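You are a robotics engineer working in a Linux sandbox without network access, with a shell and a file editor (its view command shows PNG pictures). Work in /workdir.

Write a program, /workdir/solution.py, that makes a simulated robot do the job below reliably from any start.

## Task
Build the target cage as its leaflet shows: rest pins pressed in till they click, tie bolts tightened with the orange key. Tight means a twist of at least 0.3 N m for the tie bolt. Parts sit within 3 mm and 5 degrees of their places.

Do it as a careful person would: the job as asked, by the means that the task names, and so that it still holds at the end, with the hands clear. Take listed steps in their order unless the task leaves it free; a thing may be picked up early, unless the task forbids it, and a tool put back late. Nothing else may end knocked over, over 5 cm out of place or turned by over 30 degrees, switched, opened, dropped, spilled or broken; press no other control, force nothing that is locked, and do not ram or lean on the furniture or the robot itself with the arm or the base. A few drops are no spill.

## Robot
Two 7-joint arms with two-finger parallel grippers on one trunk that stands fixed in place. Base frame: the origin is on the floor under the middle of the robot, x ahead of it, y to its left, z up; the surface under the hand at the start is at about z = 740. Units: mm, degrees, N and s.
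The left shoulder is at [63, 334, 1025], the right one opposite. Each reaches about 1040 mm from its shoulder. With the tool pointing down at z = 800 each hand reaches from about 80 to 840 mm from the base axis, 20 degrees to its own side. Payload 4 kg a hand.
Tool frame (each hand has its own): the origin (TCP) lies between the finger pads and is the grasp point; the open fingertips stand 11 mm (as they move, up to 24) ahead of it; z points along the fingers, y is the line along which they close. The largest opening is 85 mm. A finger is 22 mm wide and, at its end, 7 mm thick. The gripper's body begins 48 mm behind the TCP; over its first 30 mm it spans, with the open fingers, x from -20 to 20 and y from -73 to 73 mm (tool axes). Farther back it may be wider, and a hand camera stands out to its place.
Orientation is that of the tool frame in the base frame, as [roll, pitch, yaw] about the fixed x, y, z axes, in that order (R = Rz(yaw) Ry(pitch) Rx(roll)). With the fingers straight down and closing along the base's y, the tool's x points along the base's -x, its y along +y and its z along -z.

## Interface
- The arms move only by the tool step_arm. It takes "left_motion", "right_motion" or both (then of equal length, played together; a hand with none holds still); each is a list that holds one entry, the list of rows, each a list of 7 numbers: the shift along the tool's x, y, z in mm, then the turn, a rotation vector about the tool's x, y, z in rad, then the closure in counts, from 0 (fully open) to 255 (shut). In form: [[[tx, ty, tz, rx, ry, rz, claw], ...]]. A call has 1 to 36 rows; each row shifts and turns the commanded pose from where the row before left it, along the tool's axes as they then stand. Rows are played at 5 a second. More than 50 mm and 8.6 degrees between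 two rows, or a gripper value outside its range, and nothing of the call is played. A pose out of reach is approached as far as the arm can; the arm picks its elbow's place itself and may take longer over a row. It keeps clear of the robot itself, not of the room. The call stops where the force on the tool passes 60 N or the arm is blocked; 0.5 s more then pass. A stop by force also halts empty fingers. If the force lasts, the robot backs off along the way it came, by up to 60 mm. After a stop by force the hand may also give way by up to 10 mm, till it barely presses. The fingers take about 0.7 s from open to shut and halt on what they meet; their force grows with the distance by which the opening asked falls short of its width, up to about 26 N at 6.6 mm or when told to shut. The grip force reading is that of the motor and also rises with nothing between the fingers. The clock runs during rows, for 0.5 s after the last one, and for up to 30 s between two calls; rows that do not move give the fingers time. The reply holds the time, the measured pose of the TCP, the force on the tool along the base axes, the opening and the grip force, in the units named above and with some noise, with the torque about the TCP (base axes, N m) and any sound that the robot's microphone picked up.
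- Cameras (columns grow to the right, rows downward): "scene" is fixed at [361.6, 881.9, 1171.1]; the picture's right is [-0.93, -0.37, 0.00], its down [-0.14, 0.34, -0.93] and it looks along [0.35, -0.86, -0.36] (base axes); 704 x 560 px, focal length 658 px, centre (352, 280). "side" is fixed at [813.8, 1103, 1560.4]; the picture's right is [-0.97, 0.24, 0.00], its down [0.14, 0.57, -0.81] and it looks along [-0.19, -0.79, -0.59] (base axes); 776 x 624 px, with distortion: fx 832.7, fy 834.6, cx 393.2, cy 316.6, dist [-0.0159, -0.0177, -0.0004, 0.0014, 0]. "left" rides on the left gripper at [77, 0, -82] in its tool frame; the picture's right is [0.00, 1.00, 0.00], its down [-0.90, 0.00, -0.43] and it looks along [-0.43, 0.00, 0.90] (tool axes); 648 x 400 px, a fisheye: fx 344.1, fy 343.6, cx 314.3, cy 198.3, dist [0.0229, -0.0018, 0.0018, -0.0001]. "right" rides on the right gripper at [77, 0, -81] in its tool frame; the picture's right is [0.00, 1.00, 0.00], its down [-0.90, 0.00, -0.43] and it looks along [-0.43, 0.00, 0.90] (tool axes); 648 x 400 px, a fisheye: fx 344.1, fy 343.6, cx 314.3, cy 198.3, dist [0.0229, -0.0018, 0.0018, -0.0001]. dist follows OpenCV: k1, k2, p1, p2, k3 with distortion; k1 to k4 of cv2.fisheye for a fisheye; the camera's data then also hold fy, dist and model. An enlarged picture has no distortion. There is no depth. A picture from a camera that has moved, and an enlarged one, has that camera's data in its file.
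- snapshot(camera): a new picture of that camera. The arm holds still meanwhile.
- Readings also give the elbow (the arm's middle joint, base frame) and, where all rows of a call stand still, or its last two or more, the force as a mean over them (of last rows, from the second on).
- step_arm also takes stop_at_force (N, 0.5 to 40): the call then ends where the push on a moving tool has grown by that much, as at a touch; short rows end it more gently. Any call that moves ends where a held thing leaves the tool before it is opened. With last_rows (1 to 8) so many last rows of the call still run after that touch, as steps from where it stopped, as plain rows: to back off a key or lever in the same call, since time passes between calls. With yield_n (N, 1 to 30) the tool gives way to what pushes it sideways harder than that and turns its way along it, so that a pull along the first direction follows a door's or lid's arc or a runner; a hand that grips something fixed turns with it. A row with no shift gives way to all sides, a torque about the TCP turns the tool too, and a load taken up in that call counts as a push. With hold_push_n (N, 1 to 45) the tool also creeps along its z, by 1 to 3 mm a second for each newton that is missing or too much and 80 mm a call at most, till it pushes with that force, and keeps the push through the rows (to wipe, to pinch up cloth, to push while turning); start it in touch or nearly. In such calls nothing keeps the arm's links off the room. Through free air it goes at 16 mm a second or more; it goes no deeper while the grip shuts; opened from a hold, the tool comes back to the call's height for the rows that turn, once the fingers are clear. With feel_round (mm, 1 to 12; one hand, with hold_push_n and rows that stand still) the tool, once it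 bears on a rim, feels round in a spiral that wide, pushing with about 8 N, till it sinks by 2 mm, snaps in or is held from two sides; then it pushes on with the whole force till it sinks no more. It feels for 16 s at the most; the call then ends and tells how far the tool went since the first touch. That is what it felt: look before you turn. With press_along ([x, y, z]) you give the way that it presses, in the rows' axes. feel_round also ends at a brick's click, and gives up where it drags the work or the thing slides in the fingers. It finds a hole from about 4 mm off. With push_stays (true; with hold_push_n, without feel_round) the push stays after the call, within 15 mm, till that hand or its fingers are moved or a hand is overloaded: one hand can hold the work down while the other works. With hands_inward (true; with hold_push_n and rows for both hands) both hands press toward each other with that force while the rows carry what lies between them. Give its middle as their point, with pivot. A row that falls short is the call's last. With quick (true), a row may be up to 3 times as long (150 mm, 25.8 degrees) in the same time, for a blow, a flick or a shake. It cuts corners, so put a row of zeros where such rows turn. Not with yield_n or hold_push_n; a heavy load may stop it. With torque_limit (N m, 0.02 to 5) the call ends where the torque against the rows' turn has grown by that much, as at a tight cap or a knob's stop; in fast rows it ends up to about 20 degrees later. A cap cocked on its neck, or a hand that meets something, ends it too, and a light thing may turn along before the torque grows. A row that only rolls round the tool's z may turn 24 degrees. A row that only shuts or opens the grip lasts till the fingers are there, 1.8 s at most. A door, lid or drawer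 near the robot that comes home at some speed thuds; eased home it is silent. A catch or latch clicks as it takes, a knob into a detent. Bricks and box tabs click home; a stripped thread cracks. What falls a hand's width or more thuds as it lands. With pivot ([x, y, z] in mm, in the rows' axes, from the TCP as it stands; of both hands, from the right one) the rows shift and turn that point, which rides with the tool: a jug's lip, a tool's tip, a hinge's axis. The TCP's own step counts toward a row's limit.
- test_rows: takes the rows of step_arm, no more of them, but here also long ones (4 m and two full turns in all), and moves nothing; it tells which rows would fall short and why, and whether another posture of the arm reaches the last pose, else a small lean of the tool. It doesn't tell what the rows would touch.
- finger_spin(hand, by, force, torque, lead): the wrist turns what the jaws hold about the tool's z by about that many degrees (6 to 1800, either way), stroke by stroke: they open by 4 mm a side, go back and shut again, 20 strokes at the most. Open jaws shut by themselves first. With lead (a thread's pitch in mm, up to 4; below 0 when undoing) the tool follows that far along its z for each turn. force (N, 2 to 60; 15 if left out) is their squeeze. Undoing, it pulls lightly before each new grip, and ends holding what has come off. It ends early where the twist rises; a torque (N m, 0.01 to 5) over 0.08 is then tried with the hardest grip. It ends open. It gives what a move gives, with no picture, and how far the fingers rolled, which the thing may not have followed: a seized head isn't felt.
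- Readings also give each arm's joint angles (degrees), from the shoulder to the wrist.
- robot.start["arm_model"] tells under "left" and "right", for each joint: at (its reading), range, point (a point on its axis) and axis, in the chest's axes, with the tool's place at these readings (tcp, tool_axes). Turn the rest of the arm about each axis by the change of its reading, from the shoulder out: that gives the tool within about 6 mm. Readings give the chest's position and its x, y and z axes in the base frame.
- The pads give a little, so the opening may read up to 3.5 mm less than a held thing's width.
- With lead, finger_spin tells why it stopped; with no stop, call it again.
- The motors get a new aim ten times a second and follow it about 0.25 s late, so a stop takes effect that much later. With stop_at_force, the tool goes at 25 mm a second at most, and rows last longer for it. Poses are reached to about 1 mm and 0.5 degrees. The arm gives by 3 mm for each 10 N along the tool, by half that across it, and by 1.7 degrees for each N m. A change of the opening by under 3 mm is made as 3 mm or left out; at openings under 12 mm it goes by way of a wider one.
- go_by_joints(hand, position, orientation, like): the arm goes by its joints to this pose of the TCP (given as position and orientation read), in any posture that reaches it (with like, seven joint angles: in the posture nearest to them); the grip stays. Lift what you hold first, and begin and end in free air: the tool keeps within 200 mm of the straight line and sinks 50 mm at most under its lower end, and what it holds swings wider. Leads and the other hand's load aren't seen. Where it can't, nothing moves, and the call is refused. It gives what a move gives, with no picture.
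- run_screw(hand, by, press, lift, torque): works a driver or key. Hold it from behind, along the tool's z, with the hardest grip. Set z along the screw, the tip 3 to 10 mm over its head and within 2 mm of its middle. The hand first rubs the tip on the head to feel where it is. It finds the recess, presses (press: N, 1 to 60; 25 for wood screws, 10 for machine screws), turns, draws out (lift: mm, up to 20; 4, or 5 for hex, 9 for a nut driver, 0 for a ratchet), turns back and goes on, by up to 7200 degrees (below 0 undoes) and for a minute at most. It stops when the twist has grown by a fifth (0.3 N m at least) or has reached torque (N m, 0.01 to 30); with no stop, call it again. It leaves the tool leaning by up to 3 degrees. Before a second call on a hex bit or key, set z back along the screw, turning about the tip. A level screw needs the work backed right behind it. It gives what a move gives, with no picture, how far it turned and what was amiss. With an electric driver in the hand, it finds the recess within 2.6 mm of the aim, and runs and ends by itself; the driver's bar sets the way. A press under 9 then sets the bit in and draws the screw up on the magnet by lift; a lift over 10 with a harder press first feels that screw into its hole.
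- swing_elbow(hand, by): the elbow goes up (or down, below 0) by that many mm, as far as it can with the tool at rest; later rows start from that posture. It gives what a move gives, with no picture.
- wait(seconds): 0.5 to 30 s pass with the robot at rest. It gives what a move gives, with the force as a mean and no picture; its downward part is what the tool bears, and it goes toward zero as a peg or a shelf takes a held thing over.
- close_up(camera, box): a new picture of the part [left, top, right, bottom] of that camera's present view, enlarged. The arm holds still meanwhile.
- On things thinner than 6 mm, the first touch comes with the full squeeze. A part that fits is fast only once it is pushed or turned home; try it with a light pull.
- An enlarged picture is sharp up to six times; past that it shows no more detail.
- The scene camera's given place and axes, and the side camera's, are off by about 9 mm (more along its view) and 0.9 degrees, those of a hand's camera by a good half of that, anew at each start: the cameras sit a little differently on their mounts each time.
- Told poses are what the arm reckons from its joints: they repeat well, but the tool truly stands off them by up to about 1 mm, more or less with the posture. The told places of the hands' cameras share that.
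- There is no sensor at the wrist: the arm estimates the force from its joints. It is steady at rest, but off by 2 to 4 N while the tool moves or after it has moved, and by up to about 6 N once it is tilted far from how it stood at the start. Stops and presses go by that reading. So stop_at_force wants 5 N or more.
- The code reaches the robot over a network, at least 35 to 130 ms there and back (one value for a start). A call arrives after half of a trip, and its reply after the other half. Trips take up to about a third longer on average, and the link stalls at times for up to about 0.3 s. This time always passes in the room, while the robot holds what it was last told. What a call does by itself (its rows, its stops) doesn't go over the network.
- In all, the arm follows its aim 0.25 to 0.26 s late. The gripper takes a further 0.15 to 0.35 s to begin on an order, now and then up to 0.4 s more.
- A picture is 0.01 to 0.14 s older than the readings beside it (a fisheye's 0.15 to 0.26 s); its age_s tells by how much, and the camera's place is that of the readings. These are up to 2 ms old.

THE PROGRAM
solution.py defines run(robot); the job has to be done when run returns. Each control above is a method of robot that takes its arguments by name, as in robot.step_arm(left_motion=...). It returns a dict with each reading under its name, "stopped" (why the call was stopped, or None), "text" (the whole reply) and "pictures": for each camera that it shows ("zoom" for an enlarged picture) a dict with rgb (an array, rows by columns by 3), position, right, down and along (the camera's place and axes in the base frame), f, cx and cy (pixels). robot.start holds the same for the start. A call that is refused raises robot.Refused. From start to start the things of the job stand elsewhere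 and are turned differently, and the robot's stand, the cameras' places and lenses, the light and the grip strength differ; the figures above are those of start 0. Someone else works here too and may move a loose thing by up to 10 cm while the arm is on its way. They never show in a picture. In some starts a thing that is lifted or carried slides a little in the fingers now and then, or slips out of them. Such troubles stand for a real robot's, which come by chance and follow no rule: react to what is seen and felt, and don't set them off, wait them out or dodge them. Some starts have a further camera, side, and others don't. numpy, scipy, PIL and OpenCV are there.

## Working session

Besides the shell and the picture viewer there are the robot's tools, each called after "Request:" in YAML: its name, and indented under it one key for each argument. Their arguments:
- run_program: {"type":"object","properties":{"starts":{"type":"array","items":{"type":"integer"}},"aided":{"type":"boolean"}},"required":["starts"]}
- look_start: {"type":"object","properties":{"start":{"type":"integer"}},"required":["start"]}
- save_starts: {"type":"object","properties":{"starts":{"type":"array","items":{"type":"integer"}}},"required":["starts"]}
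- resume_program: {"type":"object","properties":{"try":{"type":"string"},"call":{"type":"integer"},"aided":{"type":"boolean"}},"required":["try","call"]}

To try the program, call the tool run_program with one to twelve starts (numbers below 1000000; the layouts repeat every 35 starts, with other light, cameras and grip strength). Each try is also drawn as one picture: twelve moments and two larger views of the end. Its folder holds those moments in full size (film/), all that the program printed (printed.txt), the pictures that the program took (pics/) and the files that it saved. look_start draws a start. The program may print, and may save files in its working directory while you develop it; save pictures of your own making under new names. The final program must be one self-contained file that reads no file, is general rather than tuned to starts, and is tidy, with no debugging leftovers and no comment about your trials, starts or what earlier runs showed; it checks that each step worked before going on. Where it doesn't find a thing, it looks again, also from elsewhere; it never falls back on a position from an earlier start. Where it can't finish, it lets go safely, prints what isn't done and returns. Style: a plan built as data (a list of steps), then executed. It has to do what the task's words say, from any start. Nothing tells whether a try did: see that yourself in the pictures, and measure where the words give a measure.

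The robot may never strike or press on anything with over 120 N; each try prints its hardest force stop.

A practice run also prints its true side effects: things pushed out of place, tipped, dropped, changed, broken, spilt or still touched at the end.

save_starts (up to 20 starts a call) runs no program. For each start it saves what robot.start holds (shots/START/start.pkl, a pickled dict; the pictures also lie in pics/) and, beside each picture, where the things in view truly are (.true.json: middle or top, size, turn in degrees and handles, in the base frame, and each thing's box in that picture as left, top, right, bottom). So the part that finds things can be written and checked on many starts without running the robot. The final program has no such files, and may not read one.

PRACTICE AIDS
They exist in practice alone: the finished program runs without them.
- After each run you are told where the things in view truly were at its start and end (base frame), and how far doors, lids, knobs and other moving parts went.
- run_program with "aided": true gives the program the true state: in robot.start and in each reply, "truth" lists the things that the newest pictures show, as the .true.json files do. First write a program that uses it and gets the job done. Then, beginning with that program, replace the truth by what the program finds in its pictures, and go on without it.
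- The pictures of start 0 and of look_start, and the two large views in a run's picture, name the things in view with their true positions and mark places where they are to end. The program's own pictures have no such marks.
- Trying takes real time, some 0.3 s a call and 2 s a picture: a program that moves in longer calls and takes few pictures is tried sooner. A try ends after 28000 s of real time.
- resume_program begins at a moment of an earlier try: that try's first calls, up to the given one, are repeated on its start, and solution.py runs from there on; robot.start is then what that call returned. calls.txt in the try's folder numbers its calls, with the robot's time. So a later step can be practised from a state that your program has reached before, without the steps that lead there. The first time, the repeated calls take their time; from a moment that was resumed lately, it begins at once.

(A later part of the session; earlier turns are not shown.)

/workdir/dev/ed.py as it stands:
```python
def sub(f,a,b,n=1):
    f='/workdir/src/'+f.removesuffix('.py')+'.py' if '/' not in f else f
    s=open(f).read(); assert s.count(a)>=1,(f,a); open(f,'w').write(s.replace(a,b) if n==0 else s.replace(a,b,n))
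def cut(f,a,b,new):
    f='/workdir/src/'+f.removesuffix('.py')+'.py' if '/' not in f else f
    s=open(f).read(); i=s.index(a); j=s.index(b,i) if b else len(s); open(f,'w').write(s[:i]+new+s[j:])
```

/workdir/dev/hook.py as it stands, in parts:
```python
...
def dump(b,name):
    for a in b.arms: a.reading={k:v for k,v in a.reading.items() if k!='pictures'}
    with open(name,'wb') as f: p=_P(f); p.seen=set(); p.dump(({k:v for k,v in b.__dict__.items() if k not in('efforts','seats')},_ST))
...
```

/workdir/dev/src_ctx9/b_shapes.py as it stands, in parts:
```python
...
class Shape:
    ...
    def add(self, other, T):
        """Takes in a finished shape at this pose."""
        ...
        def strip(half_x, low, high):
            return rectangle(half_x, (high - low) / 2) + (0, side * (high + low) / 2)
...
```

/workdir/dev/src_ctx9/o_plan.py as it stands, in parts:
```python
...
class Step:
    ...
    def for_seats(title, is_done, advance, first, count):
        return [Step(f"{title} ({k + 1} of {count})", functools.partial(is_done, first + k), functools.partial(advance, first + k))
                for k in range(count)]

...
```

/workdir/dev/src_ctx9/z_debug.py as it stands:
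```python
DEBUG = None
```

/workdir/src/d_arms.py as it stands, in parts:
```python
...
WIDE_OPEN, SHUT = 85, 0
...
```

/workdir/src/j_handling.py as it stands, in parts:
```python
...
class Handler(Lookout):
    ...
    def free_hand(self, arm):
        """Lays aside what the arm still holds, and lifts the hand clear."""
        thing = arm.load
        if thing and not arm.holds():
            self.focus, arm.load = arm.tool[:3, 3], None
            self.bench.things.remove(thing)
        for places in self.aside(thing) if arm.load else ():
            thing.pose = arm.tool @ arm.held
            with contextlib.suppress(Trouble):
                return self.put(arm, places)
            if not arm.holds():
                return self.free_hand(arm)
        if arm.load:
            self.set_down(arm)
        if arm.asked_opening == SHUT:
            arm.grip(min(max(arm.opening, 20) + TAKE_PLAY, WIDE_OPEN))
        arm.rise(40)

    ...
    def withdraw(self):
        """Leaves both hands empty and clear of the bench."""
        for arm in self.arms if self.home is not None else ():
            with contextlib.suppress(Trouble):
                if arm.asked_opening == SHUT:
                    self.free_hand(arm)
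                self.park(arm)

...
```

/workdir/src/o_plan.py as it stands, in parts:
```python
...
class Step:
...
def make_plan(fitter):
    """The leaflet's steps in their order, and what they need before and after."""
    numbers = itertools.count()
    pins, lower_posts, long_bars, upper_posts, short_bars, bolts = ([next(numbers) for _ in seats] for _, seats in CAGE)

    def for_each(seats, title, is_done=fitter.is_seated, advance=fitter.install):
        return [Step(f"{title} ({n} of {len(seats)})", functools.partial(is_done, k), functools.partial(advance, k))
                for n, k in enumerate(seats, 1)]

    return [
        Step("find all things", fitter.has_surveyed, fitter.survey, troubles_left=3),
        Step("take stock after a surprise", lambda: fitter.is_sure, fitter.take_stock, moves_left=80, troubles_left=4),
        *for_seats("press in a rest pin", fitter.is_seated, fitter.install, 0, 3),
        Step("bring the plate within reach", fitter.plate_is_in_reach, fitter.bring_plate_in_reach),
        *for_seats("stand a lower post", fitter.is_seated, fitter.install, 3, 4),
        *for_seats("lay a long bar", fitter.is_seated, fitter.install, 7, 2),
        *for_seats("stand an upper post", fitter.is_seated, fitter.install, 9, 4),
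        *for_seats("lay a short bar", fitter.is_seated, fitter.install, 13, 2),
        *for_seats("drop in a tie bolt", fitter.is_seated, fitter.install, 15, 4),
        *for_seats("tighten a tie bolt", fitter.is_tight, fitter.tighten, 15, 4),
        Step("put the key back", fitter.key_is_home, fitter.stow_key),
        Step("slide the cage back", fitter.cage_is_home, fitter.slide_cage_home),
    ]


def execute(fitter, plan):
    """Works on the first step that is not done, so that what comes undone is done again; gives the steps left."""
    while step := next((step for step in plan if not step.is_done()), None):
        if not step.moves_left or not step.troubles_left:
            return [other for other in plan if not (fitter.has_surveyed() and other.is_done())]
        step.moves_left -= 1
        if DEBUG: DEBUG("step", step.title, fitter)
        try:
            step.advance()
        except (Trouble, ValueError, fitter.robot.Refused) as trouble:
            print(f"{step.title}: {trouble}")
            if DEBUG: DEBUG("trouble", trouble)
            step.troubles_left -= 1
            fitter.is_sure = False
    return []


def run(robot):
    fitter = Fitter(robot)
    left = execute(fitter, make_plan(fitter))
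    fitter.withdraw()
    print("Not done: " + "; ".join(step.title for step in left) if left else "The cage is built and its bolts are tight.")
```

```bash
cd /workdir/dev; cat > p.py <<'EOF'
from ed import *
cut('o_plan','        *for_seats("press in','        Step("put the key back"','''        *for_each(pins, "press in a rest pin"),
        Step("bring the plate within reach", fitter.plate_is_in_reach, fitter.bring_plate_in_reach),
        *for_each(lower_posts, "stand a lower post"),
        *for_each(long_bars, "lay a long bar"),
        *for_each(upper_posts, "stand an upper post"),
        *for_each(short_bars, "lay a short bar"),
        *for_each(bolts, "drop in a tie bolt"),
        *for_each(bolts, "tighten a tie bolt", fitter.is_tight, fitter.tighten),
''')
sub('o_plan','except (Trouble, ValueError, fitter.robot.Refused) as trouble:','except Exception as trouble:    # whatever went wrong, the bench is looked over before the work goes on')
cut('o_plan','    fitter.withdraw()\n',None,'''    fitter.withdraw()
    if left:
        print("Not done: " + "; ".join(step.title for step in left))
    else:
        print("The cage is built and its bolts are tight.")
''')
sub('j_handling','''            with contextlib.suppress(Trouble):
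                if arm.asked_opening == SHUT:''','''            with contextlib.suppress(Trouble, self.robot.Refused):
                if arm.asked_opening == SHUT:''')
EOF
python3 p.py
cat > wrap.py <<'EOF'
import tokenize,io,ast,glob,sys
W=120
def once(src):
    lines=src.split('\n'); toks=list(tokenize.generate_tokens(io.StringIO(src).readline))
    for ln,line in enumerate(lines,1):
        if len(line)<=W or 'if DEBUG' in line or (ln,line) in SKIP: continue
        stack=[]; cands=[]; prev=None; fs=0
        for t in toks:
            if t.start[0]>ln: break
            if t.start[0]==ln and prev is not None and prev.end[0]==ln and t.start[1]>prev.end[1] and not fs and t.type not in (tokenize.COMMENT,tokenize.NEWLINE,tokenize.NL):
                kind=None
                if t.string=='for' and stack: kind=0
                elif prev.string==',' and stack: kind=1
                elif t.string=='if' and stack: kind=.6
                elif prev.string in('and','or'): kind=.8 if stack else 1.5
                elif t.string=='else' and stack: kind=1.5
                elif prev.string in('+','&','-') and prev.type==tokenize.OP: kind=2 if stack else 3
                if kind is not None:
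                    ind=stack[-1]+1 if stack else len(line)-len(line.lstrip())+(8 if line.lstrip().startswith(('if ','elif ','while ')) else 4)
                    a=line[:prev.end[1]]+('' if stack else ' \\'); b=' '*ind+line[t.start[1]:]
                    if len(a)<=W and len(b)<len(line)-4:
                        cands.append((len(stack)*2+kind+(len(b)>W)*5+max(0,30-len(b.strip()))/15+max(0,35-len(a.strip()))/15-len(a)/100,a,b))
            if t.type==tokenize.FSTRING_START: fs+=1
            if t.type==tokenize.FSTRING_END: fs-=1
            if t.type==tokenize.OP and not fs:
                if t.string in '([{': stack.append(t.start[1])
                elif t.string in ')]}': stack.pop()
            prev=t
        if not cands: print('MANUAL',line); SKIP.add((ln,line)); continue
        _,a,b=min(cands); print(a); print(b); print()
        lines[ln-1:ln]=[a,b]; return '\n'.join(lines)
for f in sorted(glob.glob('/workdir/src/[a-o]_*.py')):
    SKIP=set(); s0=s=open(f).read()
    while (n:=once(s)): s=n
    assert ast.dump(ast.parse(s))==ast.dump(ast.parse(s0))
    if len(sys.argv)>1: open(f,'w').write(s)
EOF
python3 wrap.py | grep -v '^$'
```

```text
            self.rows.append(np.r_[a + s * (b - a), unit(b - a), face_1, face_2, outward,
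                                   channel, tone, outline_only, group])
                self.edge(ring[k], ring[(k + 1) % sides], a, b, unit(a + b), channel,
                          tone, i not in rims, group + 1 + i)
        self.radii = np.array([np.linalg.norm(c - middle, axis=1).max()
                               for c, middle in zip(self.corners, self.middles)])
        self.rows.extend(np.column_stack([carry(T, other.point), *vectors, other.channel,
                                          other.tone, other.outline_only,
        shape.block(half_x, 2, 0, height, (0, side * (half_y - 2))).block(2, half_y, 0,
                                                                          height, (side * (half_x - 2), 0))
    return shape.lathe([(-PIN_BODY - PIN_STEM, 3.0), (1 - PIN_BODY - PIN_STEM, 4.0), (-PIN_BODY, 4.0)],
                       EITHER, group=10).done()
    shape = Shape(0.6, 0.6, end_on=2.0).lathe([(0.8 - BOLT_LENGTH, 4.0), (-BOLT_LENGTH / 2, 3.9)],
                                              DARK, group=MARKS - 1)
    shape = Shape(0.6).loft([(-KEY_LENGTH, circle(3.46, 6)), (12 - KEY_LENGTH, circle(3.46, 6))],
                            EITHER, group=MARKS - 1)
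    finest = max(3.0 if rough else shape.play,
                 1.2 * np.mean([np.linalg.norm(v.eye - T[:3, 3]) / v.focal[0] for v in views]))
    blocking = [[body for body in [*screens, *view.screens] if passes_near(*body, view.eye, outline, 15).any()]
                for view in views]
        found = [match_edges(shape, T, view, index, width, rough)
                 for view, index in zip(views, indices) if len(index) > 5]
                coarse = np.dstack([view.project(points),
                                    1e5 / np.sum((points - view.eye) ** 2, -1)]).astype(np.float32)
                cue, seen = (cv2.remap(image, fine[..., 0], fine[..., 1], cv2.INTER_LINEAR)
                             for image in (view.cues[channel], mask))
        half = int(max(np.linalg.norm(carry(T, sign.hull)[:, :2], axis=1).max()
                       for _, sign, T in signs) / self.cell) + 5
                    beside = (np.roll(inside, 2 * way, axis) | np.roll(inside, 3 * way, axis)) & \
                        ~(inside | np.roll(inside, way, axis))
                score += cv2.filter2D(self.layer(channel, z), -1,
                                      cv2.warpAffine(weights, turning, weights.shape)) / len(pattern)
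        drop = np.arccos(np.clip((FOREARM ** 2 + reach ** 2 - UPPER_ARM ** 2) / (2 * FOREARM * reach), -1, 1))[...,
                                                                                                               None]
        swivel = wrap(np.degrees(np.arctan2(np.sum(z * left, -1), -np.sum(z * top, -1))),
                      180) * np.minimum(bend / 30, 1)
        return [attitude @ likeness for attitude in self.attitudes if abs(wrap(lean(attitude), 90)) < 5
                for likeness in self.likenesses]
                odd_attitudes=[*turns("x", [90]), *turns("y", (10, 25, 45, 65, 90))],
                doubles=turns("x", (0, 90, 180, 270)),
             for first, width, cost,
             leans in ((30, 22.0, 0.0, (0, 90)), (0, 25.0, 0.0, (45, 90)), (0, 25.0, 1.0, (0, 45)))
    return Kind("post", shape, [(GREY, shape)], 8, turns("x", (0, 90, 66)), turns("x", (78, 50, 25)),
                turns("z", (0, 30, 60, 90)),
    return Kind("key", key_shape(), [(WARM, handle)], 1, turns("x", [86.7]),
                [*turns("x", (60, 110)), *turns("y", (45, 90))],
                 *(Grip((x, 0, 0), across, width, 1.5, (20, 90)) for x in (-19, 19)
                   for across, width in ((UP, 20), (level(90.0), 16))),
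            holes=[(KEY, upright((0, 0, KEY_LENGTH - RACK_DEPTH), 90)),
                   *((PIN, pose((*h, PIN_BODY))) for h in RACK_PINS),
        return next((thing for thing in self.things if thing.holder is holder and distance(thing.local, local) < 12),
                    None)
    half_way = tool_pose((start[:3, 3] + goal[:3, 3]) / 2, (first + last) / 2,
                         (tool_angles(start)[1] + tool_angles(goal)[1]) / 2)
            arch[:, 2, 3] = roof_over(legs[:, 2, 3] +
                                      np.maximum(np.maximum(HEADROOM - relief.gap(swept, grade), lifted), 0))
    for (i, by), (j, tilt), side, up, far in itertools.product(enumerate(turns),
                                                               enumerate(tilts), (0, -15, 15, -30, 30),
        clearness.append((shown.mean() > 0.3) * shown.mean() ** 2 * view.focal[0] / np.linalg.norm(points[0] -
                                                                                                   view.eye))
        near = max((fit_shape(kind.shape, T, clear[:2], spread(8, 4, 12, 15), 8.0, screens) for T in starts),
                   key=Fit.weight)
        near = max((fit_shape(kind.shape, T, clear[:2], spread(5, 4, 8, 10), 4.0, screens) for T in starts),
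                   key=Fit.weight)
        if fit.merit > SURE and fit.count > kind.least_points and sunk < 4 and \
                not overlaps(kind, fit.pose, bench.things):
            bench.add(kind, local if kind is PIN
                      else raised(seen, (local - seen)[2, 3] * (holder.kind is not PLATE)), holder)
        found = find_fixture(bench, kind, views, thing.pose, (280, 280),
                             yaw_of(thing.pose) + np.arange(-45, 46, 3), contents)
    for kind, (care, shunned) in itertools.product(PARTS,
                                                   [(False, dark), (True, dark), (True, [])][:3 if thorough else 1]):
    spins = [spin @ flip for spin in turns("z", range(0, 360, 30))
             for flip in turns("x", (0, 180))] if kind is POST else None
            if other is kind and bench.occupant(holder, local) is None
            for place in places_at(holder, kind, local, spins)]
        points = carry(turn("z", yaw), outline[:: max(1, len(outline) // 60)]) + np.c_[grid,
                                                                                       np.zeros(len(grid))][:, None]
        usable = on_table & (relief.height(points, 2).max(1) < floor + 1) & \
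            (floor < bench.table + STAND_THICKNESS + 1) & (to_plate > 50)
        costs = (8 - clear) / 3 - np.minimum(to_plate, 110) / 40 + \
            np.linalg.norm(grid - thing.pose[:2, 3], axis=1) / 400
        if len(chosen) < count and \
                all(distance(T, S) > 45 or abs(wrap(yaw_of(T) - yaw_of(S), 180)) > 20 for S in chosen):
FAR_SIGHTS = [((-80, -60, -40), (25, 15, 35)), ((-30, -10), (35, 25)), ((0, 15, -15), (55, 48)),
              ((30, 10, -10), (0, 10, 20)),
            ways = [between(arm.aim, low) + between(low, shifted(arm.aim, UP * height + inward * pull))
                    for pull in (0, 80, 160)]
        for arms, point, (_, _, by, tilt) in sorted(zip(orders, points, spots),
                                                    key=lambda job: job[0][0] is not self.active):
        self.bench.border = ConvexHull(np.vstack([carry(thing.pose, thing.kind.shape.hull)[:, :2]
                                                  for thing in flat])).equations
            keepers = [thing for thing in self.bench.all(RACK) + self.bench.all(STAND)
                       if self.lacking()[0] in dict(thing.kind.holes)]
FEELERS = [np.zeros(3), np.zeros(3), *(1.2 * level(np.array([0, 180, 90, 270]))),
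           *(2.2 * level(np.array([45, 225, 135, 315])))]
    return np.vstack([carry(T, kind.shape.hull[::3]) + margin * np.array(way)
                      for way in itertools.product((1, -1), repeat=3)])
    guesses = [middle @ spin @ inverse(middle) @ T for spin in spins] + [T @ double
                                                                         for double in kind.doubles if kind is POST]
    guesses = tipped(kind, fit.pose, (-4, 4, -12, 12, -25, 25)) + [shifted(fit.pose, sight * far)
                                                                   for far in (-8, -4, 4, 8)]
    other = max((fit_shape(kind.shape, guess, [view], spread(4, 4, 6, 10), 3.0, screens) for guess in guesses),
                key=Fit.weight)
    other = fit_shape(kind.shape, shifted(other.pose, sight * sunk / sight[2] * (sunk > -5)),
                      [view], prior, 2.0, screens)
    stem = max(stems, key=lambda fit: (fit.support + fit.mark_support) * (fit.count > 14) -
               angle_between(fit.pose[:3, 2], T[:3, 2]) / 40)
        clutter = sum(hidden(*body, eye + step, ground + step, 0).mean()
                      for body in bench.screens([arm.load, bench.the(PLATE)]))
        fits = (fit_shape(shape, shifted(holder.pose, shift), views, spread(3, 0.7, 0.25, 2),
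                          4.0, self.bench.screens(shown))
        if fit.merit > 0.55 or (fit.merit > 0.4 and all(fit.merit > 1.2 * rival.merit or
                                                        distance(rival.pose, fit.pose) < 2 for rival in fits)):
        for doubtful, swings, slides in (({PIN: 0.6, BOLT: 0.0, KEY: 0.0}.get(thing.kind, 0.82),
                                          (0, -6, 6), (0, -4, 4)),
        return np.isfinite(posture_costs(arm, tool[None], 30)[0] +
                           room_cost(relief, tool, arm.opening, release_play(arm, tool)))
            step = side_step(self.bench, arm, sight) if arm.has_by_head and \
                arm.load.kind is BOLT and place[0] else np.zeros(3)
            if differ(shifted(sight, step), arm.tool, 8, 2.5) or \
                    not self.can_put(arm, (holder, local), self.relief([thing])):
            home, high = (fit_shape(kind.shape, raised(seen @ local, z), views[:1], prior, 3.5, screens)
                          for z in (0, SPIGOT))
        staying = [thing for thing in self.bench.things if not thing.kind.grips or
                   (thing.holder is rack and thing.kind in later)]
        efforts = np.array([[self.effort(thing, k) for k in numbers] for thing in things]).reshape(len(things),
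                                                                                                   len(numbers))
            if move.cost > min([limit] + [total + 0.5 for total, _ in totals]) or \
                    (key not in rests and len(rests) > 60):
        return (move, places) if move else self.stage(thing,
                                                      lambda there: self.least_cost(self.bench, there, places, [thing]))
        due = {other: [j for j in range(k, len(self.seats)) if self.seats[j][0] is other]
               for other, _ in self.seats[k:]}
            rest = sum(entry[0]
                       for entry in self.allot([other for other in parts if other is not thing], due[kind][1:]))
                room = room_cost(relief, take, hold.grip.width, TAKE_PLAY) + 3 * hold.grip.cost + \
                    np.linalg.norm(handle.local[:2, 3]) / 22
                    options += [Move(cost + room + posture_costs(arm, steps @ take, 50).max(),
                                     arm, handle, hold, take, None,
            hover, onward = hover_over(move.thing.kind, move.thing.pose,
                                       move.take), [*(steps @ move.take), raised(move.put, 50)]
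                                  if hold.grip.cost < 1.5 and
                                  room_cost(relief, tool, hold.grip.width, RELEASE_PLAY) < np.inf])
        return any(thing.kind is not PIN for thing in self.bench.cage()) or \
            np.isfinite(self.reach_costs(np.zeros((1, 3)))[0])
        goals = [shifted(self.home, level(angle) * length) for length in (0, 4, 8, 12)
                 for angle in np.arange(0.0, 360, 45)]
    least = {grip: min(slopes[other] for other in slopes if other.point == grip.point and other.width == grip.width)
             for grip in slopes}
    awkward = np.array([hold.grip.cost + abs(abs(hold.way) - 90) / 15 + abs(hold.shift) / 10 + 4 * slopes[hold.grip]
                        for hold, _ in ways])
    costs = np.array([cost + awkward + posture_costs(arm, np.array([tool for _, tool in ways]), 60)
                      for arm, cost in arms])
            if bite > 3 and whole.gap(carry(first, hand), 0) > 0 and \
                    relief.gap(place_points(sweep(first, last), hand), 0).min() > 0:
                found += [Move(cost + more + posture_costs(arm, np.array([first, last]), 60).max(), arm, thing,
                               None, first, None, last, SHUT)
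        fit = free_fit(self.bench, thing.kind, thing.pose, move.arm.look(around(thing.kind, thing.pose)),
                       self.bench.screens([thing]))
        for act, options in ((self.snatch, snatches(bench, arms, thing, draws)),
                             (self.shove, shoves(bench, arms, thing))):
        shifts = np.array([np.zeros(3), *(length * level(angle) for length in range(40, 200, 20)
                                          for angle in np.arange(0.0, 360, 15))])
        return thing.hemmed_in and any(self.clear_away(part, points)
                                       for part in parts if not any(rests_on(other, part) for other in cage))
        points = np.vstack([carry(thing.pose, thing.kind.shape.hull[::4]) for thing in things] +
                           [pose_of(places[0])[:3, 3]])
            if self.clear_away(stray, self.bench.the(PLATE).pose[None, :3, 3]) or \
                    self.slide_away(stray) or self.open_cage(stray):
        tops = place_points(goals, np.array([other.local[:3, 3]
                                             for other in [bolt, *self.bench.all(BOLT)] if not other.tight]))
        fit = fit_shape(BOLT.shape, seen @ bolt.local, views[:1], spread(1.5, 0.7, 0.5, 5),
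                        3.0, self.bench.screens([bolt]))
            arm.glide([raised(rolled(arm, middle + 2 * (-1) ** (k // 2)), 0.5 * k + 0.1 * max(k - 10, 0) ** 2)
                       for k in range(18)])
```

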